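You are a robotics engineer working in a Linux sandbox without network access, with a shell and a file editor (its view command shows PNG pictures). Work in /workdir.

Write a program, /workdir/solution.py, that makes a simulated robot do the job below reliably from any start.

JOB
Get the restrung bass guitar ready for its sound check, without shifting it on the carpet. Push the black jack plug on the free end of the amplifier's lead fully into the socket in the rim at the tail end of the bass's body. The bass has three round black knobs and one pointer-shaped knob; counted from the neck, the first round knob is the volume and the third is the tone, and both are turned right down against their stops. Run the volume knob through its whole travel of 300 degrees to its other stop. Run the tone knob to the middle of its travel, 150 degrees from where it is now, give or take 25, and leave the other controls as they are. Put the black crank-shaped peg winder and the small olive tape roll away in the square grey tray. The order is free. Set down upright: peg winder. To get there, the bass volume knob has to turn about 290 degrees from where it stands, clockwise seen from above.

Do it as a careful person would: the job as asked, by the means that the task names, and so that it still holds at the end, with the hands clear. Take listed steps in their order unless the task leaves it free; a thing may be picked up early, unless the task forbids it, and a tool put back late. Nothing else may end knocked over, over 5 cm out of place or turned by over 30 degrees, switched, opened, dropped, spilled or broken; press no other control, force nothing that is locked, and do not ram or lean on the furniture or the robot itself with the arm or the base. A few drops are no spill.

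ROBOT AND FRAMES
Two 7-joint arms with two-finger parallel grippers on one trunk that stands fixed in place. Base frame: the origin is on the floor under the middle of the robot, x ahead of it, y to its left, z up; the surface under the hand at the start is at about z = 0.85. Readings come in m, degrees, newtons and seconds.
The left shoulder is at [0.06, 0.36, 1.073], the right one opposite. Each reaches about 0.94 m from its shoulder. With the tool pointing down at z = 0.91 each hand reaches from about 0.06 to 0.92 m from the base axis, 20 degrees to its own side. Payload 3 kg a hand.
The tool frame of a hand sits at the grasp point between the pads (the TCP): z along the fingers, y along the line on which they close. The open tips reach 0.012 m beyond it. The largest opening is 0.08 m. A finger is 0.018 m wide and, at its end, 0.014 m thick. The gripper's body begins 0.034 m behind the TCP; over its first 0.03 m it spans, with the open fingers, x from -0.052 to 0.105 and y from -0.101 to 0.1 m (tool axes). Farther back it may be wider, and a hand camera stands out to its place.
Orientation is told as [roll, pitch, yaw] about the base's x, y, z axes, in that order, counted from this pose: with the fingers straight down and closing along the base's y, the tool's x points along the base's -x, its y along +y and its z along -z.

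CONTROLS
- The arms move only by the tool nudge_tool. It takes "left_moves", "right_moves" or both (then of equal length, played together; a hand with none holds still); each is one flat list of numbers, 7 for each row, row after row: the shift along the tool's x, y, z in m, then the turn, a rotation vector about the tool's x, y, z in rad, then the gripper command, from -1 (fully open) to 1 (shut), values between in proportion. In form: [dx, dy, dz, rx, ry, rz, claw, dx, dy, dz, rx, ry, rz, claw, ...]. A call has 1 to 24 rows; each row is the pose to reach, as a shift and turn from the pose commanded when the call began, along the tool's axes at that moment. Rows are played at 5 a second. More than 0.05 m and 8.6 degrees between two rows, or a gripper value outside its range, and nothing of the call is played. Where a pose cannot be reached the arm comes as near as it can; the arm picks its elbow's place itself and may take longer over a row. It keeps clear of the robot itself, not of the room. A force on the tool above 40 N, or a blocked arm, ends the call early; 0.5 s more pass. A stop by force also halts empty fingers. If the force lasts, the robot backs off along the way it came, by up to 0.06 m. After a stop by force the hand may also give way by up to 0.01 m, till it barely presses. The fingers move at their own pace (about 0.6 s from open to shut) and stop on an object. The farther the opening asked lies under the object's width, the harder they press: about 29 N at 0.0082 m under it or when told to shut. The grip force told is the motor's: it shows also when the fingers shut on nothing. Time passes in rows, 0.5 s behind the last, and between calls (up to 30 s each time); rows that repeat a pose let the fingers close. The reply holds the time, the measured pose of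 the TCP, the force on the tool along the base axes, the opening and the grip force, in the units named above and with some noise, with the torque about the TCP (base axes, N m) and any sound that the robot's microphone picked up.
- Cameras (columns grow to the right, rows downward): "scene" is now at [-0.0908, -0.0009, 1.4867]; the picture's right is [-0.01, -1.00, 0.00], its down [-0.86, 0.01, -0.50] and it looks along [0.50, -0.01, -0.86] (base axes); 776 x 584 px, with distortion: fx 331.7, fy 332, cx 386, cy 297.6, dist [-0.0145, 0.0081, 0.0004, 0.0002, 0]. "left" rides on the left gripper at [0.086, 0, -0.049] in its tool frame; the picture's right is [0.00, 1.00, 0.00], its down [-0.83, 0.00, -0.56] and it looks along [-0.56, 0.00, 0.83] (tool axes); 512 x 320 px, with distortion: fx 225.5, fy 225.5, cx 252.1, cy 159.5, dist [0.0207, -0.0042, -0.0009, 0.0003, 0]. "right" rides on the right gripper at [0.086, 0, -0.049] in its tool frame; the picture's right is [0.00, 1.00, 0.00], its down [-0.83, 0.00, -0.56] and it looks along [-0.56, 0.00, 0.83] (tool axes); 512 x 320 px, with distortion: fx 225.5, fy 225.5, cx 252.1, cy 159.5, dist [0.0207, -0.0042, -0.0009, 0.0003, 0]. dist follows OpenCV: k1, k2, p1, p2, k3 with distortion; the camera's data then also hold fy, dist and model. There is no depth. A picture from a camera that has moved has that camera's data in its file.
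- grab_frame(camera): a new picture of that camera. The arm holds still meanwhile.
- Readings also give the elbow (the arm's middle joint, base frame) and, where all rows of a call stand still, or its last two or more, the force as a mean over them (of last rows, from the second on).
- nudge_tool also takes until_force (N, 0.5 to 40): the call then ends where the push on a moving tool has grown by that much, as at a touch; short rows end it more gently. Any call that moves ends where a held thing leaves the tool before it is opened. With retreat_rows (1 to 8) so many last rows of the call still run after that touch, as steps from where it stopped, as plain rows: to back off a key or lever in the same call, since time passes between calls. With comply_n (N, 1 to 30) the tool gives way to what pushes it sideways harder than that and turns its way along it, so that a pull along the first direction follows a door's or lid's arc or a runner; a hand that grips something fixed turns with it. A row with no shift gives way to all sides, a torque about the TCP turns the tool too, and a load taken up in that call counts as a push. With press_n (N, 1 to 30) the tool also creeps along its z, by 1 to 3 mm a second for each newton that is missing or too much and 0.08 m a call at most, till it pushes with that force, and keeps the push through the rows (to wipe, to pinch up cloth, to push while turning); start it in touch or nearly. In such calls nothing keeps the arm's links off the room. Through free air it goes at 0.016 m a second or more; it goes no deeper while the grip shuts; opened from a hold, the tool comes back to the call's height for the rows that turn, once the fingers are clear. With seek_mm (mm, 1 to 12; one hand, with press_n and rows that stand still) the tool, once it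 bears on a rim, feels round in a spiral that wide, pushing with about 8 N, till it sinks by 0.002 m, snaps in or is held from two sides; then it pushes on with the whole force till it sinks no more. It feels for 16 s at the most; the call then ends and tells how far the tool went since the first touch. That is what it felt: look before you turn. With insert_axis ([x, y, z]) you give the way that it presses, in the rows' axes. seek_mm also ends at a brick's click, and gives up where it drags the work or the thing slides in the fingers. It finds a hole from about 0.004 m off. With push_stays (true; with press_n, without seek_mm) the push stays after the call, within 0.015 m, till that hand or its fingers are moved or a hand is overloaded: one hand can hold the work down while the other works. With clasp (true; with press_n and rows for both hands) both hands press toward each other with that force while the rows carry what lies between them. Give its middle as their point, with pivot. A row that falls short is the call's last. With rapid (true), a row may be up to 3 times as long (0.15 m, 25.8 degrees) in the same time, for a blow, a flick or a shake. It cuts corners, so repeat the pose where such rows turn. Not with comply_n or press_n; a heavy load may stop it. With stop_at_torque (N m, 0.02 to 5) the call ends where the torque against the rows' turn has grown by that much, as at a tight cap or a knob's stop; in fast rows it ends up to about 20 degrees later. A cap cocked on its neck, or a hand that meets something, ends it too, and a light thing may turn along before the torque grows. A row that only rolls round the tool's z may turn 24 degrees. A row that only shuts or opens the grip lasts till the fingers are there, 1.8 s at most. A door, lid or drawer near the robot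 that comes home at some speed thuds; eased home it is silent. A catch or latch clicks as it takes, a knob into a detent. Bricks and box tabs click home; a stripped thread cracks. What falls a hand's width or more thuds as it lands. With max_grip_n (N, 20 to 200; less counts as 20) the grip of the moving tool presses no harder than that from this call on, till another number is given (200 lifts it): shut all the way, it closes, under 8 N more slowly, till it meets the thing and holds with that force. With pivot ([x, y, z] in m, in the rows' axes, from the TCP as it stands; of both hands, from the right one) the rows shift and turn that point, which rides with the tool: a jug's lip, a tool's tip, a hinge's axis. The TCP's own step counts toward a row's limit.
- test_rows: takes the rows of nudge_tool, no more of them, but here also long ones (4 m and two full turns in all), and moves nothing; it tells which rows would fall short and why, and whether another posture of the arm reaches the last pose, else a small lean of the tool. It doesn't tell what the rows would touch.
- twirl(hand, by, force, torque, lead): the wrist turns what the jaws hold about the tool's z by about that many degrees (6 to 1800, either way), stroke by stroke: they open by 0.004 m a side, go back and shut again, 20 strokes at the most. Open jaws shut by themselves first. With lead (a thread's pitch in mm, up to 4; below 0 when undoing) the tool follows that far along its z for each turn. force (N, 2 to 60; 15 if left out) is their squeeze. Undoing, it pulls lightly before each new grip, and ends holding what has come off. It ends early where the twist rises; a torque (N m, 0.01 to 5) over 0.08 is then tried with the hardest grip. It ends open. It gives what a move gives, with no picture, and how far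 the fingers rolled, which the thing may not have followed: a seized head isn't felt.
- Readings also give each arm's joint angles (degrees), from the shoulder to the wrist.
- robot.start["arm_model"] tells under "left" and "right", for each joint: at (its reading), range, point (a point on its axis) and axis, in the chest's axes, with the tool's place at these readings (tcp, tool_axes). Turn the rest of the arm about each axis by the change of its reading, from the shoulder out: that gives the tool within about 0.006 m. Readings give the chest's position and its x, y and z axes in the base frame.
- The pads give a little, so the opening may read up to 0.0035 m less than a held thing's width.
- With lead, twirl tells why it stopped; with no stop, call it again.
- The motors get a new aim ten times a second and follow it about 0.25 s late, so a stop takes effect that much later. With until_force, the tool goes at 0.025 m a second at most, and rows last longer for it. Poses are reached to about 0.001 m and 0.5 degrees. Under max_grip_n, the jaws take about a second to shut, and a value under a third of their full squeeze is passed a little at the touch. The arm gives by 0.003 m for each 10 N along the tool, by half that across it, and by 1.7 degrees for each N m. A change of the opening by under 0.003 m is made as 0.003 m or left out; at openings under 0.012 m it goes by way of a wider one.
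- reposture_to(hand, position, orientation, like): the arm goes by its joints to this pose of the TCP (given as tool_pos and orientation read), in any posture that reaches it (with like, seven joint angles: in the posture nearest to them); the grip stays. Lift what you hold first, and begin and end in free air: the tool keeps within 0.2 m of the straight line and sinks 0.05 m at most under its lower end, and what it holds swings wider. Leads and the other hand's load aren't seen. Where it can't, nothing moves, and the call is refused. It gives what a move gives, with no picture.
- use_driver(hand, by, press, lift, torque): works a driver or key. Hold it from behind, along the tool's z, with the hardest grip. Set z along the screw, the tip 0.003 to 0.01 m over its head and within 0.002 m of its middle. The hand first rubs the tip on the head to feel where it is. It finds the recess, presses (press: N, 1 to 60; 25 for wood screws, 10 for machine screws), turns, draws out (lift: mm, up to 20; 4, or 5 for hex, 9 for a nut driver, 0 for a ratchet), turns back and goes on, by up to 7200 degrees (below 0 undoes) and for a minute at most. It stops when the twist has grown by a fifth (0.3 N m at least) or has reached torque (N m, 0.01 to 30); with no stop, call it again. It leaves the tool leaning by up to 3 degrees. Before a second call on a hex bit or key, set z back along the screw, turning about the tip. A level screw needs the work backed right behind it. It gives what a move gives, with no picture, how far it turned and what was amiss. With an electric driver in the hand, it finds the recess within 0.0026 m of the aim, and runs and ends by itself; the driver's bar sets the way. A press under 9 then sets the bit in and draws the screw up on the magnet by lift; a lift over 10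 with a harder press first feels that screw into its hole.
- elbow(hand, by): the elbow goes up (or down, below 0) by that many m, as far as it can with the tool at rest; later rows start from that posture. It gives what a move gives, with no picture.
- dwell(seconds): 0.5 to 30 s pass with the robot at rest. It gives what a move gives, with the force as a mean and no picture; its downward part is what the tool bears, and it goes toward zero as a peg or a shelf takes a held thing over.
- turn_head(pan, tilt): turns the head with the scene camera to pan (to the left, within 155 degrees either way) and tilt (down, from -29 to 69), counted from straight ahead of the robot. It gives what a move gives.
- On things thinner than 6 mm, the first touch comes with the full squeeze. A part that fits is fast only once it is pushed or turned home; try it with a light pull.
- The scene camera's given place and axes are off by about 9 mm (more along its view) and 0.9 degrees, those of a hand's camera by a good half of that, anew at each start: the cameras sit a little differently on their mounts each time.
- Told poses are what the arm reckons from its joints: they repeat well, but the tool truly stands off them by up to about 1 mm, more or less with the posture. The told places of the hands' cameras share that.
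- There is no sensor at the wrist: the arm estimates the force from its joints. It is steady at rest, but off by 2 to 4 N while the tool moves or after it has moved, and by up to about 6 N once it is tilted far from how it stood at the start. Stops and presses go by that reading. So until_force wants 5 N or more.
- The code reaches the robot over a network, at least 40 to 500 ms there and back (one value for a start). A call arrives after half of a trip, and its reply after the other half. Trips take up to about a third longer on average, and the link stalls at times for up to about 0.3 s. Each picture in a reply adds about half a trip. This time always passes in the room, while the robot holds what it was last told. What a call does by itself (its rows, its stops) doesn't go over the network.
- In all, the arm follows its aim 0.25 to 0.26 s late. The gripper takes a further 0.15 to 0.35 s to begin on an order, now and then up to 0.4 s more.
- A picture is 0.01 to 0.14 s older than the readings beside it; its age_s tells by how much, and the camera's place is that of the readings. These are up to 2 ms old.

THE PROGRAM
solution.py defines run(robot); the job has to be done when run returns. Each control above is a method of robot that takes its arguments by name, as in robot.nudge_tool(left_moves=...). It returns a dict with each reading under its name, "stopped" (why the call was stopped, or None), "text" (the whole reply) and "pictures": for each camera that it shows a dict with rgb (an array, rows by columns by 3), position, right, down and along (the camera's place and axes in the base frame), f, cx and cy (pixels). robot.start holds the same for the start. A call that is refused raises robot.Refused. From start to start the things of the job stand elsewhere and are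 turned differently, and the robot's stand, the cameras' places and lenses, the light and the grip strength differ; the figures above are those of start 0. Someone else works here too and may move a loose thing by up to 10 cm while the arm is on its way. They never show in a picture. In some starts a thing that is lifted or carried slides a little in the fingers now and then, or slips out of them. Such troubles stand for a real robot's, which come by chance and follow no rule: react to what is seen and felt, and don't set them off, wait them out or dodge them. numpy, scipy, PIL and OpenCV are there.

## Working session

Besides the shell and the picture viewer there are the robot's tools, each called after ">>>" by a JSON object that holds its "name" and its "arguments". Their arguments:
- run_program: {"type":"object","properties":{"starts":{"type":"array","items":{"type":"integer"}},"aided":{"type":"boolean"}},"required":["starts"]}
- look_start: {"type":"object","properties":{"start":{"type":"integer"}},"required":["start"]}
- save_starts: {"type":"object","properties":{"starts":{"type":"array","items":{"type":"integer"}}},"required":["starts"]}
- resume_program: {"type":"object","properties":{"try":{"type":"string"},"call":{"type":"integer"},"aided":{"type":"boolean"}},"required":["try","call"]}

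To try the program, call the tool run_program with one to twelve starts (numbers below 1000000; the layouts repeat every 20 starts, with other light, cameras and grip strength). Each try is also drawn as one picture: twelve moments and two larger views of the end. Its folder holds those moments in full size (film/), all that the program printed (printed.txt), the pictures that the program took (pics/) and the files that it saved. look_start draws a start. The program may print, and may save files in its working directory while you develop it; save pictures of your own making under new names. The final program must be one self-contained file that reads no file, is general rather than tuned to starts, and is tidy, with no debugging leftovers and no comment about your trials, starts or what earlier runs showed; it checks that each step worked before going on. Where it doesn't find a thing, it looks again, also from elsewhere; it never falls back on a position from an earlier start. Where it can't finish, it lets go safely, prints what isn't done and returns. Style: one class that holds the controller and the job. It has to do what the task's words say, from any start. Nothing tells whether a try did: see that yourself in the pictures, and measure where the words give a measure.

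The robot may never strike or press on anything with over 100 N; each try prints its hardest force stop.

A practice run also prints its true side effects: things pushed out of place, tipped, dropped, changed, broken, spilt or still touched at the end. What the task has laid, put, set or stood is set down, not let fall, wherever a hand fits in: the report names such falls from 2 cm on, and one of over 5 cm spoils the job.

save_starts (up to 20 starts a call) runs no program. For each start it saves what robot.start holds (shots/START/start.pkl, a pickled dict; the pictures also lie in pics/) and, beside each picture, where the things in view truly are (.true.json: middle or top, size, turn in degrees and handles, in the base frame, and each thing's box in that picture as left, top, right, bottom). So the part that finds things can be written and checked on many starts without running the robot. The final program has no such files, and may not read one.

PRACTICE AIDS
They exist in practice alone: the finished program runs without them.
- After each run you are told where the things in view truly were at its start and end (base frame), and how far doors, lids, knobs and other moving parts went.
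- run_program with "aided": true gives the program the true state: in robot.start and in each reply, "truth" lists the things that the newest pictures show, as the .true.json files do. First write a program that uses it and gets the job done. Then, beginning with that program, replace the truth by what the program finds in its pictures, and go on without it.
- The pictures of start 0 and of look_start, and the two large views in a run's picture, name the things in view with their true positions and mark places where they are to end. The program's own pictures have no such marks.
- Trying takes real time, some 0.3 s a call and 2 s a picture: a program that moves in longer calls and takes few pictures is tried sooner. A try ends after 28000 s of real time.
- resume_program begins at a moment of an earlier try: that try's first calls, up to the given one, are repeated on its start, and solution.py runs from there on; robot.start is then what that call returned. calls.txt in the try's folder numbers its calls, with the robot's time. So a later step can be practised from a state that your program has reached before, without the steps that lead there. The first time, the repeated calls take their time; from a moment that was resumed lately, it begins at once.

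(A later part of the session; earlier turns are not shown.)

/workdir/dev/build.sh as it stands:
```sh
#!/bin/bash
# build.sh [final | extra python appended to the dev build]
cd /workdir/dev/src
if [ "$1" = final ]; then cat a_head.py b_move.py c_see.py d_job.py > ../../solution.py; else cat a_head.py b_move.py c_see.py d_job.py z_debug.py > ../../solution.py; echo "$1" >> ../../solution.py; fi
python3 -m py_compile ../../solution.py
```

>>> {"name": "run_program", "arguments": {"starts": [152,132,72,147]}}

```text
start 152: the program ran to its end; ended at 100 s after 58 calls; force stops 0; side effects: none; picture: runs/044_start152/film.png
truly, at the start (base frame, m): black jack plug middle [0.583, -0.3, 0.856], turned -90.0 degrees; bass guitar middle [0.567, 0.344, 0.911], turned 38.0 degrees; bass volume knob middle [0.675, -0.002, 0.904], turned to 0.0 degrees (shut 0.0, open 300.0); bass tone knob middle [0.684, -0.087, 0.898], turned to 0.0 degrees (shut 0.0, open 300.0); peg winder middle [0.443, -0.644, 0.887], turned 81.0 degrees; grey tray top [0.356, -0.457, 0.854], turned 69.0 degrees; olive masking tape roll middle [0.341, -0.716, 0.859], turned 162.0 degrees; silver jack plug middle [0.808, -0.476, 1.053], turned -90.0 degrees; bass boost knob middle [0.684, -0.045, 0.901], turned to 20.0 degrees (shut 0.0, open 300.0); amplifier volume knob middle [0.82, -0.522, 1.053], turned to 0.0 degrees (shut 0.0, open 300.0); filter pointer knob middle [0.668, -0.126, 0.894], turned to 135.0 degrees (shut 0.0, open 150.0); pickup selector switch middle [0.509, 0.232, 0.927], turned to 0.0 degrees (shut -22.0, open 22.0); amplifier power switch middle [0.819, -0.645, 1.052], turned to -22.0 degrees (shut -22.0, open 22.0); pot nut spanner middle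 [0.58, -0.475, 0.851], turned -88.0 degrees; orange guitar pick middle [0.628, -0.465, 0.851], turned -122.0 degrees; white guitar pick middle [0.628, -0.505, 0.851], turned -86.0 degrees
truly, at the end (base frame, m): black jack plug middle [0.583, -0.3, 0.856], turned -90.0 degrees; bass guitar middle [0.567, 0.344, 0.911], turned 38.0 degrees; bass volume knob middle [0.675, -0.002, 0.904], turned to 0.0 degrees (shut 0.0, open 300.0); bass tone knob middle [0.684, -0.087, 0.898], turned to 0.0 degrees (shut 0.0, open 300.0); peg winder middle [0.341, -0.448, 0.891], turned 70.0 degrees; grey tray top [0.356, -0.457, 0.854], turned 69.0 degrees; olive masking tape roll middle [0.375, -0.464, 0.863], turned 141.0 degrees; grey tray middle [0.356, -0.457, 0.862], turned 69.0 degrees; pot nut spanner middle [0.58, -0.475, 0.851], turned -88.0 degrees; pickup selector switch middle [0.509, 0.232, 0.927], turned to 0.0 degrees (shut -22.0, open 22.0); orange guitar pick middle [0.628, -0.465, 0.851], turned -122.0 degrees; white guitar pick middle [0.628, -0.505, 0.851], turned -86.0 degrees; instrument lead middle [0.654, -0.319, 0.886]; yoghurt cup middle [0.47, 0.45, 0.877], turned -90.0 degrees
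truly, parts that move: bass volume knob turns from 0 (shut) to 300 (open) degrees: 0 at the start, 0 to 0 on the way, 0 at the end; bass tone knob turns from 0 (shut) to 300 (open) degrees: 0 at the start, 0 to 0 on the way, 0 at the end; bass boost knob turns from 0 (shut) to 300 (open) degrees: 20 at the start, 20 to 20 on the way, 20 at the end; amplifier volume knob turns from 0 (shut) to 300 (open) degrees: 0 at the start, 0 to 0 on the way, 0 at the end; filter pointer knob turns from 0 (shut) to 150 (open) degrees: 135 at the start, 135 to 135 on the way, 135 at the end; pickup selector switch turns from -22 (shut) to 22 (open) degrees: 0 at the start, 0 to 0 on the way, 0 at the end; amplifier power switch turns from -22 (shut) to 22 (open) degrees: -22 at the start, -22 to -22 on the way, -22 at the end

start 132: the program ran to its end; ended at 82 s after 58 calls; force stops 0; side effects: none; picture: runs/044_start132/film.png
truly, at the start (base frame, m): black jack plug middle [0.583, -0.3, 0.856], turned -90.0 degrees; bass guitar middle [0.566, 0.344, 0.911], turned 38.0 degrees; bass volume knob middle [0.675, -0.001, 0.904], turned to 0.0 degrees (shut 0.0, open 300.0); bass tone knob middle [0.684, -0.087, 0.898], turned to 0.0 degrees (shut 0.0, open 300.0); peg winder middle [0.443, -0.644, 0.887], turned 81.0 degrees; grey tray top [0.356, -0.457, 0.854], turned 69.0 degrees; olive masking tape roll middle [0.341, -0.716, 0.859], turned 162.0 degrees; bass boost knob middle [0.684, -0.044, 0.901], turned to 20.0 degrees (shut 0.0, open 300.0); filter pointer knob middle [0.668, -0.125, 0.894], turned to 135.0 degrees (shut 0.0, open 150.0); grey tray middle [0.356, -0.457, 0.862], turned 69.0 degrees; pickup selector switch middle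 [0.508, 0.232, 0.927], turned to 0.0 degrees (shut -22.0, open 22.0)
truly, at the end (base frame, m): black jack plug middle [0.583, -0.3, 0.856], turned -90.0 degrees; bass guitar middle [0.566, 0.344, 0.911], turned 38.0 degrees; bass volume knob middle [0.675, -0.001, 0.904], turned to 0.0 degrees (shut 0.0, open 300.0); bass tone knob middle [0.684, -0.087, 0.898], turned to 0.0 degrees (shut 0.0, open 300.0); peg winder middle [0.343, -0.442, 0.891], turned 70.0 degrees; grey tray top [0.356, -0.457, 0.854], turned 69.0 degrees; olive masking tape roll middle [0.374, -0.463, 0.863], turned 140.0 degrees; grey tray middle [0.356, -0.457, 0.862], turned 69.0 degrees; pot nut spanner middle [0.58, -0.475, 0.851], turned -88.0 degrees; pickup selector switch middle [0.508, 0.232, 0.927], turned to 0.0 degrees (shut -22.0, open 22.0); orange guitar pick middle [0.628, -0.465, 0.851], turned -121.0 degrees; white guitar pick middle [0.628, -0.505, 0.851], turned -85.0 degrees; instrument lead middle [0.654, -0.319, 0.886]; yoghurt cup middle [0.47, 0.45, 0.877], turned -90.0 degrees
truly, parts that move: bass volume knob turns from 0 (shut) to 300 (open) degrees: 0 at the start, 0 to 0 on the way, 0 at the end; bass tone knob turns from 0 (shut) to 300 (open) degrees: 0 at the start, 0 to 0 on the way, 0 at the end; bass boost knob turns from 0 (shut) to 300 (open) degrees: 20 at the start, 20 to 20 on the way, 20 at the end; filter pointer knob turns from 0 (shut) to 150 (open) degrees: 135 at the start, 135 to 135 on the way, 135 at the end; pickup selector switch turns from -22 (shut) to 22 (open) degrees: 0 at the start, 0 to 0 on the way, 0 at the end; amplifier volume knob turns from 0 (shut) to 300 (open) degrees: 0 at the start, 0 to 0 on the way, 0 at the end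; amplifier power switch turns from -22 (shut) to 22 (open) degrees: -22 at the start, -22 to -22 on the way, -22 at the end

start 72: the program ran to its end; ended at 92 s after 58 calls; force stops 0; side effects: none; picture: runs/044_start72/film.png
truly, at the start (base frame, m): black jack plug middle [0.583, -0.3, 0.856], turned -90.0 degrees; bass guitar middle [0.566, 0.344, 0.911], turned 38.0 degrees; bass volume knob middle [0.675, -0.001, 0.904], turned to 0.0 degrees (shut 0.0, open 300.0); bass tone knob middle [0.684, -0.087, 0.898], turned to 0.0 degrees (shut 0.0, open 300.0); peg winder middle [0.443, -0.644, 0.887], turned 81.0 degrees; grey tray top [0.356, -0.457, 0.854], turned 69.0 degrees; olive masking tape roll middle [0.341, -0.716, 0.859], turned 162.0 degrees; bass boost knob middle [0.684, -0.044, 0.901], turned to 20.0 degrees (shut 0.0, open 300.0); filter pointer knob middle [0.668, -0.125, 0.894], turned to 135.0 degrees (shut 0.0, open 150.0); pickup selector switch middle [0.508, 0.232, 0.927], turned to 0.0 degrees (shut -22.0, open 22.0); grey tray middle [0.356, -0.457, 0.862], turned 69.0 degrees; silver jack plug middle [0.808, -0.476, 1.053], turned -90.0 degrees; pot nut spanner middle [0.58, -0.475, 0.851], turned -88.0 degrees; instrument lead middle [0.654, -0.319, 0.886]; amplifier volume knob middle [0.82, -0.522, 1.053], turned to 0.0 degrees (shut 0.0, open 300.0); orange guitar pick middle [0.628, -0.465, 0.851], turned -121.0 degrees
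truly, at the end (base frame, m): black jack plug middle [0.583, -0.3, 0.856], turned -90.0 degrees; bass guitar middle [0.566, 0.344, 0.911], turned 38.0 degrees; bass volume knob middle [0.675, -0.001, 0.904], turned to 0.0 degrees (shut 0.0, open 300.0); bass tone knob middle [0.684, -0.087, 0.898], turned to 0.0 degrees (shut 0.0, open 300.0); peg winder middle [0.342, -0.441, 0.891], turned 70.0 degrees; grey tray top [0.356, -0.457, 0.854], turned 69.0 degrees; olive masking tape roll middle [0.373, -0.463, 0.863], turned 141.0 degrees; grey tray middle [0.356, -0.457, 0.862], turned 69.0 degrees; pot nut spanner middle [0.58, -0.475, 0.851], turned -88.0 degrees; pickup selector switch middle [0.508, 0.232, 0.927], turned to 0.0 degrees (shut -22.0, open 22.0); orange guitar pick middle [0.628, -0.465, 0.851], turned -121.0 degrees; white guitar pick middle [0.628, -0.505, 0.851], turned -85.0 degrees; instrument lead middle [0.654, -0.319, 0.886]; yoghurt cup middle [0.47, 0.45, 0.877], turned -90.0 degrees
truly, parts that move: bass volume knob turns from 0 (shut) to 300 (open) degrees: 0 at the start, 0 to 0 on the way, 0 at the end; bass tone knob turns from 0 (shut) to 300 (open) degrees: 0 at the start, 0 to 0 on the way, 0 at the end; bass boost knob turns from 0 (shut) to 300 (open) degrees: 20 at the start, 20 to 20 on the way, 20 at the end; filter pointer knob turns from 0 (shut) to 150 (open) degrees: 135 at the start, 135 to 135 on the way, 135 at the end; pickup selector switch turns from -22 (shut) to 22 (open) degrees: 0 at the start, 0 to 0 on the way, 0 at the end; amplifier volume knob turns from 0 (shut) to 300 (open) degrees: 0 at the start, 0 to 0 on the way, 0 at the end; amplifier power switch turns from -22 (shut) to 22 (open) degrees: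 -22 at the start, -22 to -22 on the way, -22 at the end

start 147: the program ran to its end; ended at 79 s after 53 calls; force stops 0; side effects: none; picture: runs/044_start147/film.png
truly, at the start (base frame, m): black jack plug middle [0.633, -0.4, 0.856], turned -90.0 degrees; bass guitar middle [0.617, 0.244, 0.911], turned 38.0 degrees; bass volume knob middle [0.725, -0.102, 0.904], turned to 0.0 degrees (shut 0.0, open 300.0); bass tone knob middle [0.734, -0.187, 0.898], turned to 0.0 degrees (shut 0.0, open 300.0); peg winder middle [0.526, -0.46, 0.887], turned -123.0 degrees; grey tray top [0.5, -0.775, 0.854], turned -170.0 degrees; olive masking tape roll middle [0.786, -0.748, 0.859], turned 141.0 degrees; pickup selector switch middle [0.558, 0.132, 0.927], turned to 0.0 degrees (shut -22.0, open 22.0); bass boost knob middle [0.734, -0.145, 0.901], turned to 20.0 degrees (shut 0.0, open 300.0)
truly, at the end (base frame, m): black jack plug middle [0.633, -0.4, 0.856], turned -90.0 degrees; bass guitar middle [0.617, 0.244, 0.911], turned 38.0 degrees; bass volume knob middle [0.725, -0.102, 0.904], turned to 0.0 degrees (shut 0.0, open 300.0); bass tone knob middle [0.734, -0.187, 0.898], turned to 0.0 degrees (shut 0.0, open 300.0); peg winder middle [0.467, -0.769, 0.891], turned -81.0 degrees; grey tray top [0.5, -0.775, 0.854], turned -170.0 degrees; olive masking tape roll middle [0.508, -0.779, 0.863], turned 136.0 degrees; grey tray middle [0.5, -0.775, 0.862], turned -170.0 degrees; soldering jig middle [0.69, -0.88, 0.864], turned -75.0 degrees; brass wire brush middle [0.53, -1.005, 0.861], turned -90.0 degrees; pot nut spanner middle [0.63, -0.575, 0.851], turned -88.0 degrees; white guitar pick middle [0.678, -0.605, 0.851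], turned -86.0 degrees; orange guitar pick middle [0.678, -0.565, 0.851], turned -122.0 degrees; pickup selector switch middle [0.558, 0.132, 0.927], turned to 0.0 degrees (shut -22.0, open 22.0); yoghurt cup middle [0.52, 0.35, 0.877], turned -90.0 degrees; steel bridge plate middle [0.795, -0.89, 0.857], turned -98.0 degrees
truly, parts that move: bass volume knob turns from 0 (shut) to 300 (open) degrees: 0 at the start, 0 to 0 on the way, 0 at the end; bass tone knob turns from 0 (shut) to 300 (open) degrees: 0 at the start, 0 to 0 on the way, 0 at the end; pickup selector switch turns from -22 (shut) to 22 (open) degrees: 0 at the start, 0 to 0 on the way, 0 at the end; bass boost knob turns from 0 (shut) to 300 (open) degrees: 20 at the start, 20 to 20 on the way, 20 at the end; amplifier volume knob turns from 0 (shut) to 300 (open) degrees: 0 at the start, 0 to 0 on the way, 0 at the end; filter pointer knob turns from 0 (shut) to 150 (open) degrees: 135 at the start, 135 to 135 on the way, 135 at the end
```

```bash
cd /workdir/dev; for r in 152 132 72 147; do echo == $r; grep -v '^   #' ../runs/044_start$r/log.txt | cut -c1-130 | sed -n '/search(.tape/,200p' | grep -v -E 'slide 0.0000|look_around|tray\]|c[0-9]{4}\)$'; done
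```

```text
== 152
   55.0 search([tape]) -> None
   55.0 grasps([winder]) -> [Plan({'cost': 1.716, 'pitch': 24, 'yaw': 350.884})]
   64.8 seek([winder]) -> True
           = Thing([0.4449, -0.6285, 0.85] 80 q0.76 c984)
   64.8 search([winder]) -> None
   69.2 still_there([winder]) -> True
           = Thing([0.4449, -0.6285, 0.85] 80 q0.76 c984)
   75.1 take([winder]) -> True
           = Thing([0.4449, -0.6285, 0.85] 80 q0.76 c984)
   80.5 carry_to_tray() -> True
   88.0 put_down() -> None
   88.0 stow([winder]) -> None
   95.2 seek([winder]) -> True
           = Thing([0.3454, -0.4334, 0.854] 68 q0.57 c484)
   95.2 search([winder]) -> None
END 100.0
== 132
   46.6 search([tape]) -> None
   46.6 grasps([winder]) -> [Plan({'cost': 1.838, 'pitch': 0, 'yaw': 350.884})]
   54.7 seek([winder]) -> True
           = Thing([0.4448, -0.6298, 0.85] 81 q0.80 c976)
   54.7 search([winder]) -> None
   58.7 still_there([winder]) -> True
           = Thing([0.4448, -0.6298, 0.85] 81 q0.80 c976)
   63.3 take([winder]) -> True
           = Thing([0.4448, -0.6298, 0.85] 81 q0.80 c976)
   67.5 carry_to_tray() -> True
   73.7 put_down() -> None
   73.7 stow([winder]) -> None
   79.0 seek([winder]) -> True
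           = Thing([0.3478, -0.4282, 0.854] 69 q0.64 c566)
   79.0 search([winder]) -> None
END 82.2
== 72
   51.5 search([tape]) -> None
   51.5 grasps([winder]) -> [Plan({'cost': 1.831, 'pitch': 0, 'yaw': 350.743})]
   60.6 seek([winder]) -> True
   60.6 search([winder]) -> None
   64.7 still_there([winder]) -> True
   69.7 take([winder]) -> True
   74.3 carry_to_tray() -> True
   81.7 put_down() -> None
   81.7 stow([winder]) -> None
   87.8 seek([winder]) -> True
           = Thing([0.3471, -0.4262, 0.854] 69 q0.66 c607)
   87.8 search([winder]) -> None
END 92.1
== 147
   49.3 search([tape]) -> None
   49.3 grasps([winder]) -> [Plan({'cost': 0.497, 'pitch': 0, 'yaw': -32.942})]
   53.0 still_there([winder]) -> True
           = Thing([0.5187, -0.4711, 0.85] -124 q0.73 c389)
   58.0 take([winder]) -> True
           = Thing([0.5187, -0.4711, 0.85] -124 q0.73 c389)
   63.3 carry_to_tray() -> True
   69.6 put_down() -> None
   69.6 stow([winder]) -> None
   75.2 seek([winder]) -> True
           = Thing([0.4688, -0.7826, 0.854] -75 q0.62 c747)
   75.2 search([winder]) -> None
END 78.7
```

```bash
cd /workdir/dev; cp -r src src_044; ./build.sh
```

```text
(no output)
```

>>> {"name": "run_program", "arguments": {"starts": [160,161,162,164,166,168,171,173,175,179]}}

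```text
start 160: the program ran to its end; ended at 237 s after 133 calls; force stops 0; side effects: none; picture: runs/045_start160/film.png
truly, at the start (base frame, m): black jack plug middle [0.583, -0.4, 0.856], turned -90.0 degrees; bass guitar middle [0.566, 0.244, 0.911], turned 38.0 degrees; bass volume knob middle [0.675, -0.101, 0.904], turned to 0.0 degrees (shut 0.0, open 300.0); bass tone knob middle [0.684, -0.187, 0.898], turned to 0.0 degrees (shut 0.0, open 300.0); peg winder middle [0.498, -0.457, 0.887], turned -111.0 degrees; grey tray top [0.38, -0.478, 0.854], turned -26.0 degrees; olive masking tape roll middle [0.561, -0.729, 0.859], turned 15.0 degrees; grey tray middle [0.38, -0.478, 0.862], turned -26.0 degrees; pickup selector switch middle [0.508, 0.132, 0.927], turned to 0.0 degrees (shut -22.0, open 22.0); instrument lead middle [0.654, -0.419, 0.886]; bass boost knob middle [0.684, -0.144, 0.901], turned to 20.0 degrees (shut 0.0, open 300.0)
truly, at the end (base frame, m): black jack plug middle [0.729, -0.257, 0.868], turned 38.0 degrees; bass guitar middle [0.566, 0.245, 0.911], turned 38.0 degrees; bass volume knob middle [0.674, -0.101, 0.904], turned to 299.4 degrees (shut 0.0, open 300.0); bass tone knob middle [0.683, -0.187, 0.898], turned to 150.4 degrees (shut 0.0, open 300.0); peg winder middle [0.382, -0.452, 0.891], turned -26.0 degrees; grey tray top [0.38, -0.478, 0.854], turned -26.0 degrees; olive masking tape roll middle [0.373, -0.493, 0.863], turned 64.0 degrees; filter pointer knob middle [0.667, -0.225, 0.894], turned to 135.0 degrees (shut 0.0, open 150.0); bass boost knob middle [0.684, -0.144, 0.901], turned to 20.0 degrees (shut 0.0, open 300.0); instrument lead middle [0.718, -0.405, 0.887]; contact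 cleaner can middle [0.929, -0.114, 0.907], turned -70.0 degrees; silver jack plug middle [0.808, -0.576, 1.053], turned -90.0 degrees; purple guitar pick middle [0.943, 0.008, 1.007], turned -90.0 degrees; copper desoldering braid middle [0.843, -0.029, 0.853]; black guitar pick middle [0.949, 0.026, 1.006], turned 110.0 degrees; green guitar pick middle [0.93, 0.034, 1.006], turned -70.0 degrees
truly, parts that move: bass volume knob turns from 0 (shut) to 300 (open) degrees: 0 at the start, 0 to 299.4 on the way, 299.4 at the end; bass tone knob turns from 0 (shut) to 300 (open) degrees: 0 at the start, 0 to 150.5 on the way, 150.4 at the end; pickup selector switch turns from -22 (shut) to 22 (open) degrees: 0 at the start, 0 to 0 on the way, 0 at the end; bass boost knob turns from 0 (shut) to 300 (open) degrees: 20 at the start, 20 to 20 on the way, 20 at the end; amplifier volume knob turns from 0 (shut) to 300 (open) degrees: 0 at the start, 0 to 0 on the way, 0 at the end; amplifier power switch turns from -22 (shut) to 22 (open) degrees: -22 at the start, -22 to -22 on the way, -22 at the end; filter pointer knob turns from 0 (shut) to 150 (open) degrees: 135 at the start, 135 to 135 on the way, 135 at the end; preamp switch turns from -22 (shut) to 22 (open) degrees: 22 at the start, 22 to 22 on the way, 22 at the end

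start 161: the program ran to its end; ended at 242 s after 133 calls; force stops 0; side effects: none; picture: runs/045_start161/film.png
truly, at the start (base frame, m): black jack plug middle [0.583, -0.35, 0.856], turned -90.0 degrees; bass guitar middle [0.567, 0.294, 0.911], turned 38.0 degrees; bass volume knob middle [0.675, -0.052, 0.904], turned to 0.0 degrees (shut 0.0, open 300.0); bass tone knob middle [0.684, -0.137, 0.898], turned to 0.0 degrees (shut 0.0, open 300.0); peg winder middle [0.512, -0.539, 0.887], turned 160.0 degrees; grey tray top [0.361, -0.426, 0.854], turned -16.0 degrees; olive masking tape roll middle [0.609, -0.44, 0.859], turned 68.0 degrees; grey tray middle [0.361, -0.426, 0.862], turned -16.0 degrees; pickup selector switch middle [0.508, 0.182, 0.927], turned to 0.0 degrees (shut -22.0, open 22.0); pot nut spanner middle [0.58, -0.525, 0.851], turned -88.0 degrees; bass boost knob middle [0.684, -0.095, 0.901], turned to 20.0 degrees (shut 0.0, open 300.0); instrument lead middle [0.654, -0.369, 0.886]; orange guitar pick middle [0.628, -0.515, 0.851], turned -122.0 degrees; green guitar pick middle [0.93, 0.084, 1.006], turned -70.0 degrees; white guitar pick middle [0.628, -0.555, 0.851], turned -86.0 degrees; silver jack plug middle [0.808, -0.526, 1.053], turned -90.0 degrees
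truly, at the end (base frame, m): black jack plug middle [0.73, -0.207, 0.868], turned 38.0 degrees; bass guitar middle [0.567, 0.294, 0.911], turned 38.0 degrees; bass volume knob middle [0.675, -0.051, 0.904], turned to 298.7 degrees (shut 0.0, open 300.0); bass tone knob middle [0.684, -0.137, 0.898], turned to 150.5 degrees (shut 0.0, open 300.0); peg winder middle [0.371, -0.448, 0.891], turned 164.0 degrees; grey tray top [0.361, -0.426, 0.854], turned -16.0 degrees; olive masking tape roll middle [0.366, -0.409, 0.863], turned 113.0 degrees; filter pointer knob middle [0.667, -0.175, 0.894], turned to 135.0 degrees (shut 0.0, open 150.0); bass boost knob middle [0.684, -0.094, 0.901], turned to 20.0 degrees (shut 0.0, open 300.0); contact cleaner spray button middle [0.929, -0.064, 0.974], slid to -0.0 (shut 0.0, open 0.003); instrument lead middle [0.717, -0.355, 0.887]; contact cleaner can middle [0.929, -0.064, 0.907], turned -70.0 degrees; silver jack plug middle [0.808, -0.526, 1.053], turned -90.0 degrees; purple guitar pick middle [0.943, 0.057, 1.007], turned -90.0 degrees; copper desoldering braid middle [0.843, 0.021, 0.853]; green guitar pick middle [0.93, 0.084, 1.006], turned -70.0 degrees
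truly, parts that move: bass volume knob turns from 0 (shut) to 300 (open) degrees: 0 at the start, 0 to 298.7 on the way, 298.7 at the end; bass tone knob turns from 0 (shut) to 300 (open) degrees: 0 at the start, 0 to 150.5 on the way, 150.5 at the end; pickup selector switch turns from -22 (shut) to 22 (open) degrees: 0 at the start, 0 to 0 on the way, 0 at the end; bass boost knob turns from 0 (shut) to 300 (open) degrees: 20 at the start, 20 to 20 on the way, 20 at the end; amplifier volume knob turns from 0 (shut) to 300 (open) degrees: 0 at the start, 0 to 0 on the way, 0 at the end; amplifier power switch turns from -22 (shut) to 22 (open) degrees: -22 at the start, -22 to -22 on the way, -22 at the end; filter pointer knob turns from 0 (shut) to 150 (open) degrees: 135 at the start, 135 to 135 on the way, 135 at the end; contact cleaner spray button slides from 0 (shut) to 3 (open) mm: -0 at the start, -0 to -0 on the way, -0 at the end

start 162: the program ran to its end; ended at 293 s after 155 calls; force stops 0; side effects: none; picture: runs/045_start162/film.png
truly, at the start (base frame, m): black jack plug middle [0.633, -0.4, 0.856], turned -90.0 degrees; bass guitar middle [0.617, 0.244, 0.911], turned 38.0 degrees; bass volume knob middle [0.725, -0.102, 0.904], turned to 0.0 degrees (shut 0.0, open 300.0); bass tone knob middle [0.734, -0.187, 0.898], turned to 0.0 degrees (shut 0.0, open 300.0); peg winder middle [0.516, -0.648, 0.887], turned -163.0 degrees; grey tray top [0.485, -0.537, 0.854], turned 37.0 degrees; olive masking tape roll middle [0.401, -0.727, 0.859], turned 46.0 degrees; grey tray middle [0.485, -0.537, 0.862], turned 37.0 degrees; pickup selector switch middle [0.558, 0.132, 0.927], turned to 0.0 degrees (shut -22.0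, open 22.0)
truly, at the end (base frame, m): black jack plug middle [0.78, -0.257, 0.868], turned 38.0 degrees; bass guitar middle [0.617, 0.244, 0.911], turned 38.0 degrees; bass volume knob middle [0.725, -0.102, 0.904], turned to 300.0 degrees (shut 0.0, open 300.0); bass tone knob middle [0.734, -0.187, 0.898], turned to 150.7 degrees (shut 0.0, open 300.0); peg winder middle [0.493, -0.552, 0.891], turned -142.0 degrees; grey tray top [0.485, -0.537, 0.854], turned 37.0 degrees; olive masking tape roll middle [0.474, -0.524, 0.863], turned -7.0 degrees; filter pointer knob middle [0.718, -0.226, 0.894], turned to 135.0 degrees (shut 0.0, open 150.0); bass boost knob middle [0.734, -0.145, 0.901], turned to 20.0 degrees (shut 0.0, open 300.0); instrument lead middle [0.767, -0.406, 0.887]; contact cleaner can middle [0.979, -0.114, 0.907], turned -70.0 degrees; silver jack plug middle [0.858, -0.576, 1.053], turned -90.0 degrees; purple guitar pick middle [0.993, 0.007, 1.007], turned -90.0 degrees; copper desoldering braid middle [0.893, -0.029, 0.853]; green guitar pick middle [0.98, 0.034, 1.006], turned -70.0 degrees; black guitar pick middle [0.999, 0.025, 1.006], turned 110.0 degrees
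truly, parts that move: bass volume knob turns from 0 (shut) to 300 (open) degrees: 0 at the start, 0 to 300 on the way, 300 at the end; bass tone knob turns from 0 (shut) to 300 (open) degrees: 0 at the start, 0 to 150.7 on the way, 150.7 at the end; pickup selector switch turns from -22 (shut) to 22 (open) degrees: 0 at the start, 0 to 0 on the way, 0 at the end; amplifier volume knob turns from 0 (shut) to 300 (open) degrees: 0 at the start, 0 to 0 on the way, 0 at the end; filter pointer knob turns from 0 (shut) to 150 (open) degrees: 135 at the start, 135 to 135 on the way, 135 at the end; bass boost knob turns from 0 (shut) to 300 (open) degrees: 20 at the start, 20 to 20 on the way, 20 at the end; preamp switch turns from -22 (shut) to 22 (open) degrees: 22 at the start, 22 to 22 on the way, 22 at the end

start 164: the program ran to its end; ended at 261 s after 133 calls; force stops 0; side effects: none; picture: runs/045_start164/film.png
truly, at the start (base frame, m): black jack plug middle [0.633, -0.4, 0.856], turned -90.0 degrees; bass guitar middle [0.617, 0.244, 0.911], turned 38.0 degrees; bass volume knob middle [0.725, -0.102, 0.904], turned to 0.0 degrees (shut 0.0, open 300.0); bass tone knob middle [0.734, -0.187, 0.898], turned to 0.0 degrees (shut 0.0, open 300.0); peg winder middle [0.408, -0.469, 0.887], turned -141.0 degrees; grey tray top [0.466, -0.603, 0.854], turned 130.0 degrees; olive masking tape roll middle [0.451, -0.77, 0.859], turned -168.0 degrees; pickup selector switch middle [0.558, 0.132, 0.927], turned to 0.0 degrees (shut -22.0, open 22.0)
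truly, at the end (base frame, m): black jack plug middle [0.778, -0.257, 0.868], turned 38.0 degrees; bass guitar middle [0.616, 0.245, 0.911], turned 38.0 degrees; bass volume knob middle [0.724, -0.101, 0.904], turned to 300.0 degrees (shut 0.0, open 300.0); bass tone knob middle [0.733, -0.187, 0.898], turned to 150.7 degrees (shut 0.0, open 300.0); peg winder middle [0.482, -0.594, 0.891], turned -52.0 degrees; grey tray top [0.466, -0.603, 0.854], turned 130.0 degrees; olive masking tape roll middle [0.452, -0.614, 0.863], turned -129.0 degrees; filter pointer knob middle [0.716, -0.225, 0.894], turned to 135.0 degrees (shut 0.0, open 150.0); bass boost knob middle [0.733, -0.144, 0.901], turned to 20.0 degrees (shut 0.0, open 300.0); instrument lead middle [0.767, -0.405, 0.887]; contact cleaner can middle [0.979, -0.114, 0.907], turned -70.0 degrees; silver jack plug middle [0.858, -0.576, 1.053], turned -90.0 degrees; purple guitar pick middle [0.993, 0.007, 1.007], turned -90.0 degrees; copper desoldering braid middle [0.893, -0.029, 0.853]; black guitar pick middle [0.999, 0.025, 1.006], turned 110.0 degrees; green guitar pick middle [0.98, 0.034, 1.006], turned -70.0 degrees
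truly, parts that move: bass volume knob turns from 0 (shut) to 300 (open) degrees: 0 at the start, 0 to 300 on the way, 300 at the end; bass tone knob turns from 0 (shut) to 300 (open) degrees: 0 at the start, 0 to 151 on the way, 150.7 at the end; pickup selector switch turns from -22 (shut) to 22 (open) degrees: 0 at the start, 0 to 0 on the way, 0 at the end; amplifier volume knob turns from 0 (shut) to 300 (open) degrees: 0 at the start, 0 to 0 on the way, 0 at the end; filter pointer knob turns from 0 (shut) to 150 (open) degrees: 135 at the start, 135 to 135 on the way, 135 at the end; bass boost knob turns from 0 (shut) to 300 (open) degrees: 20 at the start, 20 to 20 on the way, 20 at the end; preamp switch turns from -22 (shut) to 22 (open) degrees: 22 at the start, 22 to 22 on the way, 22 at the end

start 166: the program ran to its end; ended at 261 s after 137 calls; force stops 0; side effects: none; picture: runs/045_start166/film.png
truly, at the start (base frame, m): black jack plug middle [0.633, -0.4, 0.856], turned -90.0 degrees; bass guitar middle [0.616, 0.244, 0.911], turned 38.0 degrees; bass volume knob middle [0.725, -0.101, 0.904], turned to 0.0 degrees (shut 0.0, open 300.0); bass tone knob middle [0.734, -0.187, 0.898], turned to 0.0 degrees (shut 0.0, open 300.0); peg winder middle [0.5, -0.444, 0.887], turned 60.0 degrees; grey tray top [0.404, -0.719, 0.854], turned -150.0 degrees; olive masking tape roll middle [0.66, -0.655, 0.859], turned 83.0 degrees; pickup selector switch middle [0.558, 0.132, 0.927], turned to 0.0 degrees (shut -22.0, open 22.0); bass boost knob middle [0.734, -0.144, 0.901], turned to 20.0 degrees (shut 0.0, open 300.0)
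truly, at the end (base frame, m): black jack plug middle [0.78, -0.257, 0.868], turned 38.0 degrees; bass guitar middle [0.616, 0.244, 0.911], turned 38.0 degrees; bass volume knob middle [0.724, -0.101, 0.904], turned to 299.7 degrees (shut 0.0, open 300.0); bass tone knob middle [0.734, -0.187, 0.898], turned to 150.5 degrees (shut 0.0, open 300.0); peg winder middle [0.422, -0.729, 0.891], turned 46.0 degrees; olive masking tape roll middle [0.395, -0.702, 0.863], turned 6.0 degrees; filter pointer knob middle [0.718, -0.225, 0.894], turned to 135.0 degrees (shut 0.0, open 150.0); bass boost knob middle [0.734, -0.144, 0.901], turned to 20.0 degrees (shut 0.0, open 300.0); contact cleaner spray button middle [0.979, -0.114, 0.974], slid to -0.0 (shut 0.0, open 0.003); instrument lead middle [0.768, -0.411, 0.887]; contact cleaner can middle [0.979, -0.114, 0.907], turned -70.0 degrees; silver jack plug middle [0.858, -0.576, 1.053], turned -90.0 degrees; purple guitar pick middle [0.993, 0.008, 1.007], turned -90.0 degrees; copper desoldering braid middle [0.893, -0.029, 0.853]; black guitar pick middle [0.999, 0.026, 1.006], turned 110.0 degrees; green guitar pick middle [0.98, 0.034, 1.006], turned -70.0 degrees
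truly, parts that move: bass volume knob turns from 0 (shut) to 300 (open) degrees: 0 at the start, 0 to 299.7 on the way, 299.7 at the end; bass tone knob turns from 0 (shut) to 300 (open) degrees: 0 at the start, 0 to 150.5 on the way, 150.5 at the end; pickup selector switch turns from -22 (shut) to 22 (open) degrees: 0 at the start, 0 to 0 on the way, 0 at the end; bass boost knob turns from 0 (shut) to 300 (open) degrees: 20 at the start, 20 to 20 on the way, 20 at the end; amplifier volume knob turns from 0 (shut) to 300 (open) degrees: 0 at the start, 0 to 0 on the way, 0 at the end; filter pointer knob turns from 0 (shut) to 150 (open) degrees: 135 at the start, 135 to 135 on the way, 135 at the end; contact cleaner spray button slides from 0 (shut) to 3 (open) mm: -0 at the start, -0 to -0 on the way, -0 at the end; preamp switch turns from -22 (shut) to 22 (open) degrees: 22 at the start, 22 to 22 on the way, 22 at the end

start 168: the program ran to its end; ended at 270 s after 147 calls; force stops 0; side effects: none; picture: runs/045_start168/film.png
truly, at the start (base frame, m): black jack plug middle [0.583, -0.4, 0.856], turned -90.0 degrees; bass guitar middle [0.567, 0.244, 0.911], turned 38.0 degrees; bass volume knob middle [0.675, -0.102, 0.904], turned to 0.0 degrees (shut 0.0, open 300.0); bass tone knob middle [0.684, -0.187, 0.898], turned to 0.0 degrees (shut 0.0, open 300.0); peg winder middle [0.662, -0.442, 0.887], turned 68.0 degrees; grey tray top [0.455, -0.724, 0.854], turned -27.0 degrees; olive masking tape roll middle [0.54, -0.62, 0.859], turned 107.0 degrees; pickup selector switch middle [0.508, 0.132, 0.927], turned to 0.0 degrees (shut -22.0, open 22.0)
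truly, at the end (base frame, m): black jack plug middle [0.729, -0.257, 0.868], turned 38.0 degrees; bass guitar middle [0.566, 0.245, 0.911], turned 38.0 degrees; bass volume knob middle [0.674, -0.101, 0.904], turned to 299.3 degrees (shut 0.0, open 300.0); bass tone knob middle [0.683, -0.187, 0.898], turned to 149.5 degrees (shut 0.0, open 300.0); peg winder middle [0.44, -0.736, 0.891], turned 151.0 degrees; grey tray top [0.455, -0.724, 0.854], turned -27.0 degrees; olive masking tape roll middle [0.464, -0.708, 0.863], turned 108.0 degrees; filter pointer knob middle [0.667, -0.225, 0.894], turned to 135.0 degrees (shut 0.0, open 150.0); bass boost knob middle [0.683, -0.144, 0.901], turned to 20.0 degrees (shut 0.0, open 300.0); contact cleaner spray button middle [0.929, -0.114, 0.974], slid to -0.0 (shut 0.0, open 0.003); instrument lead middle [0.718, -0.406, 0.887]; contact cleaner can middle [0.929, -0.114, 0.907], turned -70.0 degrees; silver jack plug middle [0.808, -0.576, 1.053], turned -90.0 degrees; purple guitar pick middle [0.943, 0.007, 1.007], turned -90.0 degrees; copper desoldering braid middle [0.843, -0.029, 0.853]; black guitar pick middle [0.949, 0.025, 1.006], turned 110.0 degrees
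truly, parts that move: bass volume knob turns from 0 (shut) to 300 (open) degrees: 0 at the start, 0 to 299.3 on the way, 299.3 at the end; bass tone knob turns from 0 (shut) to 300 (open) degrees: 0 at the start, 0 to 149.5 on the way, 149.5 at the end; pickup selector switch turns from -22 (shut) to 22 (open) degrees: 0 at the start, 0 to 0 on the way, 0 at the end; amplifier volume knob turns from 0 (shut) to 300 (open) degrees: 0 at the start, 0 to 0 on the way, 0 at the end; amplifier power switch turns from -22 (shut) to 22 (open) degrees: -22 at the start, -22 to -22 on the way, -22 at the end; filter pointer knob turns from 0 (shut) to 150 (open) degrees: 135 at the start, 135 to 135 on the way, 135 at the end; bass boost knob turns from 0 (shut) to 300 (open) degrees: 20 at the start, 20 to 20 on the way, 20 at the end; contact cleaner spray button slides from 0 (shut) to 3 (open) mm: -0 at the start, -0 to -0 on the way, -0 at the end

start 171: the program ran to its end; ended at 230 s after 132 calls; force stops 0; side effects: none; picture: runs/045_start171/film.png
truly, at the start (base frame, m): black jack plug middle [0.583, -0.4, 0.856], turned -90.0 degrees; bass guitar middle [0.566, 0.244, 0.911], turned 38.0 degrees; bass volume knob middle [0.675, -0.101, 0.904], turned to 0.0 degrees (shut 0.0, open 300.0); bass tone knob middle [0.684, -0.187, 0.898], turned to 0.0 degrees (shut 0.0, open 300.0); peg winder middle [0.374, -0.674, 0.887], turned -13.0 degrees; grey tray top [0.416, -0.532, 0.854], turned 92.0 degrees; olive masking tape roll middle [0.445, -0.743, 0.859], turned 46.0 degrees; grey tray middle [0.416, -0.532, 0.862], turned 92.0 degrees; pickup selector switch middle [0.508, 0.132, 0.927], turned to 0.0 degrees (shut -22.0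, open 22.0); pot nut spanner middle [0.58, -0.575, 0.851], turned -88.0 degrees; instrument lead middle [0.654, -0.419, 0.886]
truly, at the end (base frame, m): black jack plug middle [0.73, -0.257, 0.868], turned 38.0 degrees; bass guitar middle [0.566, 0.245, 0.911], turned 38.0 degrees; bass volume knob middle [0.674, -0.101, 0.904], turned to 299.8 degrees (shut 0.0, open 300.0); bass tone knob middle [0.684, -0.187, 0.898], turned to 150.9 degrees (shut 0.0, open 300.0); peg winder middle [0.434, -0.521, 0.891], turned -59.0 degrees; grey tray top [0.416, -0.532, 0.854], turned 93.0 degrees; olive masking tape roll middle [0.398, -0.532, 0.863], turned 48.0 degrees; filter pointer knob middle [0.667, -0.225, 0.894], turned to 135.0 degrees (shut 0.0, open 150.0); bass boost knob middle [0.684, -0.144, 0.901], turned to 20.0 degrees (shut 0.0, open 300.0); instrument lead middle [0.718, -0.405, 0.887]; contact cleaner can middle [0.929, -0.114, 0.907], turned -70.0 degrees; purple guitar pick middle [0.943, 0.008, 1.007], turned -90.0 degrees; silver jack plug middle [0.808, -0.576, 1.053], turned -90.0 degrees; copper desoldering braid middle [0.843, -0.029, 0.853]; green guitar pick middle [0.93, 0.034, 1.006], turned -70.0 degrees; black guitar pick middle [0.949, 0.026, 1.006], turned 110.0 degrees
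truly, parts that move: bass volume knob turns from 0 (shut) to 300 (open) degrees: 0 at the start, 0 to 299.8 on the way, 299.8 at the end; bass tone knob turns from 0 (shut) to 300 (open) degrees: 0 at the start, 0 to 150.9 on the way, 150.9 at the end; pickup selector switch turns from -22 (shut) to 22 (open) degrees: 0 at the start, 0 to 0 on the way, 0 at the end; amplifier volume knob turns from 0 (shut) to 300 (open) degrees: 0 at the start, 0 to 0 on the way, 0 at the end; amplifier power switch turns from -22 (shut) to 22 (open) degrees: -22 at the start, -22 to -22 on the way, -22 at the end; filter pointer knob turns from 0 (shut) to 150 (open) degrees: 135 at the start, 135 to 135 on the way, 135 at the end; bass boost knob turns from 0 (shut) to 300 (open) degrees: 20 at the start, 20 to 20 on the way, 20 at the end; preamp switch turns from -22 (shut) to 22 (open) degrees: 22 at the start, 22 to 22 on the way, 22 at the end

start 173: the program ran to its end; ended at 257 s after 133 calls; force stops 0; side effects: none; picture: runs/045_start173/film.png
truly, at the start (base frame, m): black jack plug middle [0.583, -0.35, 0.856], turned -90.0 degrees; bass guitar middle [0.567, 0.294, 0.911], turned 38.0 degrees; bass volume knob middle [0.675, -0.052, 0.904], turned to 0.0 degrees (shut 0.0, open 300.0); bass tone knob middle [0.684, -0.137, 0.898], turned to 0.0 degrees (shut 0.0, open 300.0); peg winder middle [0.621, -0.468, 0.887], turned -179.0 degrees; grey tray top [0.373, -0.644, 0.854], turned -136.0 degrees; olive masking tape roll middle [0.527, -0.789, 0.859], turned -124.0 degrees; bass boost knob middle [0.684, -0.095, 0.901], turned to 20.0 degrees (shut 0.0, open 300.0); filter pointer knob middle [0.668, -0.176, 0.894], turned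 to 135.0 degrees (shut 0.0, open 150.0); pickup selector switch middle [0.508, 0.182, 0.927], turned to 0.0 degrees (shut -22.0, open 22.0); grey tray middle [0.373, -0.644, 0.862], turned -136.0 degrees; pot nut spanner middle [0.58, -0.525, 0.851], turned -88.0 degrees; orange guitar pick middle [0.628, -0.515, 0.851], turned -122.0 degrees; instrument lead middle [0.654, -0.369, 0.886]; white guitar pick middle [0.628, -0.555, 0.851], turned -86.0 degrees; silver jack plug middle [0.808, -0.526, 1.053], turned -90.0 degrees
truly, at the end (base frame, m): black jack plug middle [0.73, -0.207, 0.868], turned 38.0 degrees; bass guitar middle [0.567, 0.294, 0.911], turned 38.0 degrees; bass volume knob middle [0.675, -0.052, 0.904], turned to 300.0 degrees (shut 0.0, open 300.0); bass tone knob middle [0.684, -0.137, 0.898], turned to 149.9 degrees (shut 0.0, open 300.0); peg winder middle [0.379, -0.663, 0.891], turned -137.0 degrees; grey tray top [0.373, -0.644, 0.854], turned -136.0 degrees; olive masking tape roll middle [0.36, -0.633, 0.863], turned -170.0 degrees; filter pointer knob middle [0.667, -0.176, 0.894], turned to 135.0 degrees (shut 0.0, open 150.0); bass boost knob middle [0.684, -0.095, 0.901], turned to 20.0 degrees (shut 0.0, open 300.0); contact cleaner spray button middle [0.929, -0.064, 0.974], slid to -0.0 (shut 0.0, open 0.003); instrument lead middle [0.717, -0.356, 0.887]; contact cleaner can middle [0.929, -0.064, 0.907], turned -70.0 degrees; silver jack plug middle [0.808, -0.526, 1.053], turned -90.0 degrees; purple guitar pick middle [0.943, 0.057, 1.007], turned -90.0 degrees; copper desoldering braid middle [0.843, 0.021, 0.853]; black guitar pick middle [0.949, 0.075, 1.006], turned 110.0 degrees
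truly, parts that move: bass volume knob turns from 0 (shut) to 300 (open) degrees: 0 at the start, 0 to 300 on the way, 300 at the end; bass tone knob turns from 0 (shut) to 300 (open) degrees: 0 at the start, 0 to 149.9 on the way, 149.9 at the end; bass boost knob turns from 0 (shut) to 300 (open) degrees: 20 at the start, 20 to 20 on the way, 20 at the end; filter pointer knob turns from 0 (shut) to 150 (open) degrees: 135 at the start, 135 to 135 on the way, 135 at the end; pickup selector switch turns from -22 (shut) to 22 (open) degrees: 0 at the start, 0 to 0 on the way, 0 at the end; amplifier power switch turns from -22 (shut) to 22 (open) degrees: -22 at the start, -22 to -22 on the way, -22 at the end; amplifier volume knob turns from 0 (shut) to 300 (open) degrees: 0 at the start, 0 to 0 on the way, 0 at the end; contact cleaner spray button slides from 0 (shut) to 3 (open) mm: -0 at the start, -0 to -0 on the way, -0 at the end

start 175: the program ran to its end; ended at 237 s after 133 calls; force stops 0; side effects: none; picture: runs/045_start175/film.png
truly, at the start (base frame, m): black jack plug middle [0.533, -0.35, 0.856], turned -90.0 degrees; bass guitar middle [0.517, 0.294, 0.911], turned 38.0 degrees; bass volume knob middle [0.625, -0.052, 0.904], turned to 0.0 degrees (shut 0.0, open 300.0); bass tone knob middle [0.634, -0.137, 0.898], turned to 0.0 degrees (shut 0.0, open 300.0); peg winder middle [0.607, -0.551, 0.887], turned -91.0 degrees; grey tray top [0.434, -0.553, 0.854], turned -99.0 degrees; olive masking tape roll middle [0.336, -0.791, 0.859], turned 136.0 degrees; grey tray middle [0.434, -0.553, 0.862], turned -99.0 degrees; pot nut spanner middle [0.53, -0.525, 0.851], turned -88.0 degrees; instrument lead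 middle [0.604, -0.369, 0.886]; orange guitar pick middle [0.578, -0.515, 0.851], turned -122.0 degrees; white guitar pick middle [0.578, -0.555, 0.851], turned -86.0 degrees; silver jack plug middle [0.758, -0.526, 1.053], turned -90.0 degrees; bass boost knob middle [0.634, -0.094, 0.901], turned to 20.0 degrees (shut 0.0, open 300.0); filter pointer knob middle [0.618, -0.176, 0.894], turned to 135.0 degrees (shut 0.0, open 150.0); amplifier volume knob middle [0.77, -0.572, 1.053], turned to 0.0 degrees (shut 0.0, open 300.0)
truly, at the end (base frame, m): black jack plug middle [0.68, -0.207, 0.868], turned 38.0 degrees; bass guitar middle [0.516, 0.294, 0.911], turned 38.0 degrees; bass volume knob middle [0.625, -0.051, 0.904], turned to 299.9 degrees (shut 0.0, open 300.0); bass tone knob middle [0.634, -0.137, 0.898], turned to 150.8 degrees (shut 0.0, open 300.0); peg winder middle [0.415, -0.56, 0.891], turned -99.0 degrees; grey tray top [0.434, -0.553, 0.854], turned -99.0 degrees; olive masking tape roll middle [0.454, -0.557, 0.863], turned 141.0 degrees; filter pointer knob middle [0.617, -0.175, 0.894], turned to 135.0 degrees (shut 0.0, open 150.0); bass boost knob middle [0.634, -0.094, 0.901], turned to 20.0 degrees (shut 0.0, open 300.0); instrument lead middle [0.667, -0.356, 0.887]; contact cleaner can middle [0.879, -0.064, 0.907], turned -70.0 degrees; silver jack plug middle [0.758, -0.526, 1.053], turned -90.0 degrees; purple guitar pick middle [0.893, 0.057, 1.007], turned -90.0 degrees; copper desoldering braid middle [0.793, 0.021, 0.853]; black guitar pick middle [0.899, 0.075, 1.006], turned 110.0 degrees; green guitar pick middle [0.88, 0.084, 1.006], turned -70.0 degrees
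truly, parts that move: bass volume knob turns from 0 (shut) to 300 (open) degrees: 0 at the start, 0 to 299.9 on the way, 299.9 at the end; bass tone knob turns from 0 (shut) to 300 (open) degrees: 0 at the start, 0 to 150.9 on the way, 150.8 at the end; bass boost knob turns from 0 (shut) to 300 (open) degrees: 20 at the start, 20 to 20 on the way, 20 at the end; filter pointer knob turns from 0 (shut) to 150 (open) degrees: 135 at the start, 135 to 135 on the way, 135 at the end; amplifier volume knob turns from 0 (shut) to 300 (open) degrees: 0 at the start, 0 to 0 on the way, 0 at the end; pickup selector switch turns from -22 (shut) to 22 (open) degrees: 0 at the start, 0 to 0 on the way, 0 at the end; amplifier power switch turns from -22 (shut) to 22 (open) degrees: -22 at the start, -22 to -22 on the way, -22 at the end; preamp switch turns from -22 (shut) to 22 (open) degrees: 22 at the start, 22 to 22 on the way, 22 at the end

start 179: the program ran to its end; ended at 255 s after 154 calls; force stops 0; side effects: none; picture: runs/045_start179/film.png
truly, at the start (base frame, m): black jack plug middle [0.633, -0.35, 0.856], turned -90.0 degrees; bass guitar middle [0.617, 0.294, 0.911], turned 38.0 degrees; bass volume knob middle [0.725, -0.052, 0.904], turned to 0.0 degrees (shut 0.0, open 300.0); bass tone knob middle [0.734, -0.137, 0.898], turned to 0.0 degrees (shut 0.0, open 300.0); peg winder middle [0.573, -0.688, 0.887], turned 166.0 degrees; grey tray top [0.405, -0.536, 0.854], turned -32.0 degrees; olive masking tape roll middle [0.584, -0.726, 0.859], turned -93.0 degrees; grey tray middle [0.405, -0.536, 0.862], turned -32.0 degrees
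truly, at the end (base frame, m): black jack plug middle [0.78, -0.207, 0.868], turned 38.0 degrees; bass guitar middle [0.616, 0.294, 0.911], turned 38.0 degrees; bass volume knob middle [0.724, -0.051, 0.904], turned to 299.9 degrees (shut 0.0, open 300.0); bass tone knob middle [0.734, -0.137, 0.898], turned to 151.0 degrees (shut 0.0, open 300.0); peg winder middle [0.409, -0.51, 0.891], turned 148.0 degrees; grey tray top [0.405, -0.536, 0.854], turned -32.0 degrees; olive masking tape roll middle [0.397, -0.551, 0.863], turned -113.0 degrees; filter pointer knob middle [0.717, -0.175, 0.894], turned to 135.0 degrees (shut 0.0, open 150.0); bass boost knob middle [0.734, -0.094, 0.901], turned to 20.0 degrees (shut 0.0, open 300.0); instrument lead middle [0.767, -0.356, 0.887]; contact cleaner can middle [0.979, -0.064, 0.907], turned -70.0 degrees; purple guitar pick middle [0.993, 0.057, 1.007], turned -90.0 degrees; silver jack plug middle [0.858, -0.526, 1.053], turned -90.0 degrees; copper desoldering braid middle [0.893, 0.021, 0.853]; black guitar pick middle [0.999, 0.075, 1.006], turned 110.0 degrees; green guitar pick middle [0.98, 0.084, 1.006], turned -70.0 degrees
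truly, parts that move: bass volume knob turns from 0 (shut) to 300 (open) degrees: 0 at the start, 0 to 300 on the way, 299.9 at the end; bass tone knob turns from 0 (shut) to 300 (open) degrees: 0 at the start, 0 to 151 on the way, 151 at the end; amplifier volume knob turns from 0 (shut) to 300 (open) degrees: 0 at the start, 0 to 0 on the way, 0 at the end; filter pointer knob turns from 0 (shut) to 150 (open) degrees: 135 at the start, 135 to 135 on the way, 135 at the end; bass boost knob turns from 0 (shut) to 300 (open) degrees: 20 at the start, 20 to 20 on the way, 20 at the end; preamp switch turns from -22 (shut) to 22 (open) degrees: 22 at the start, 22 to 22 on the way, 22 at the end
```

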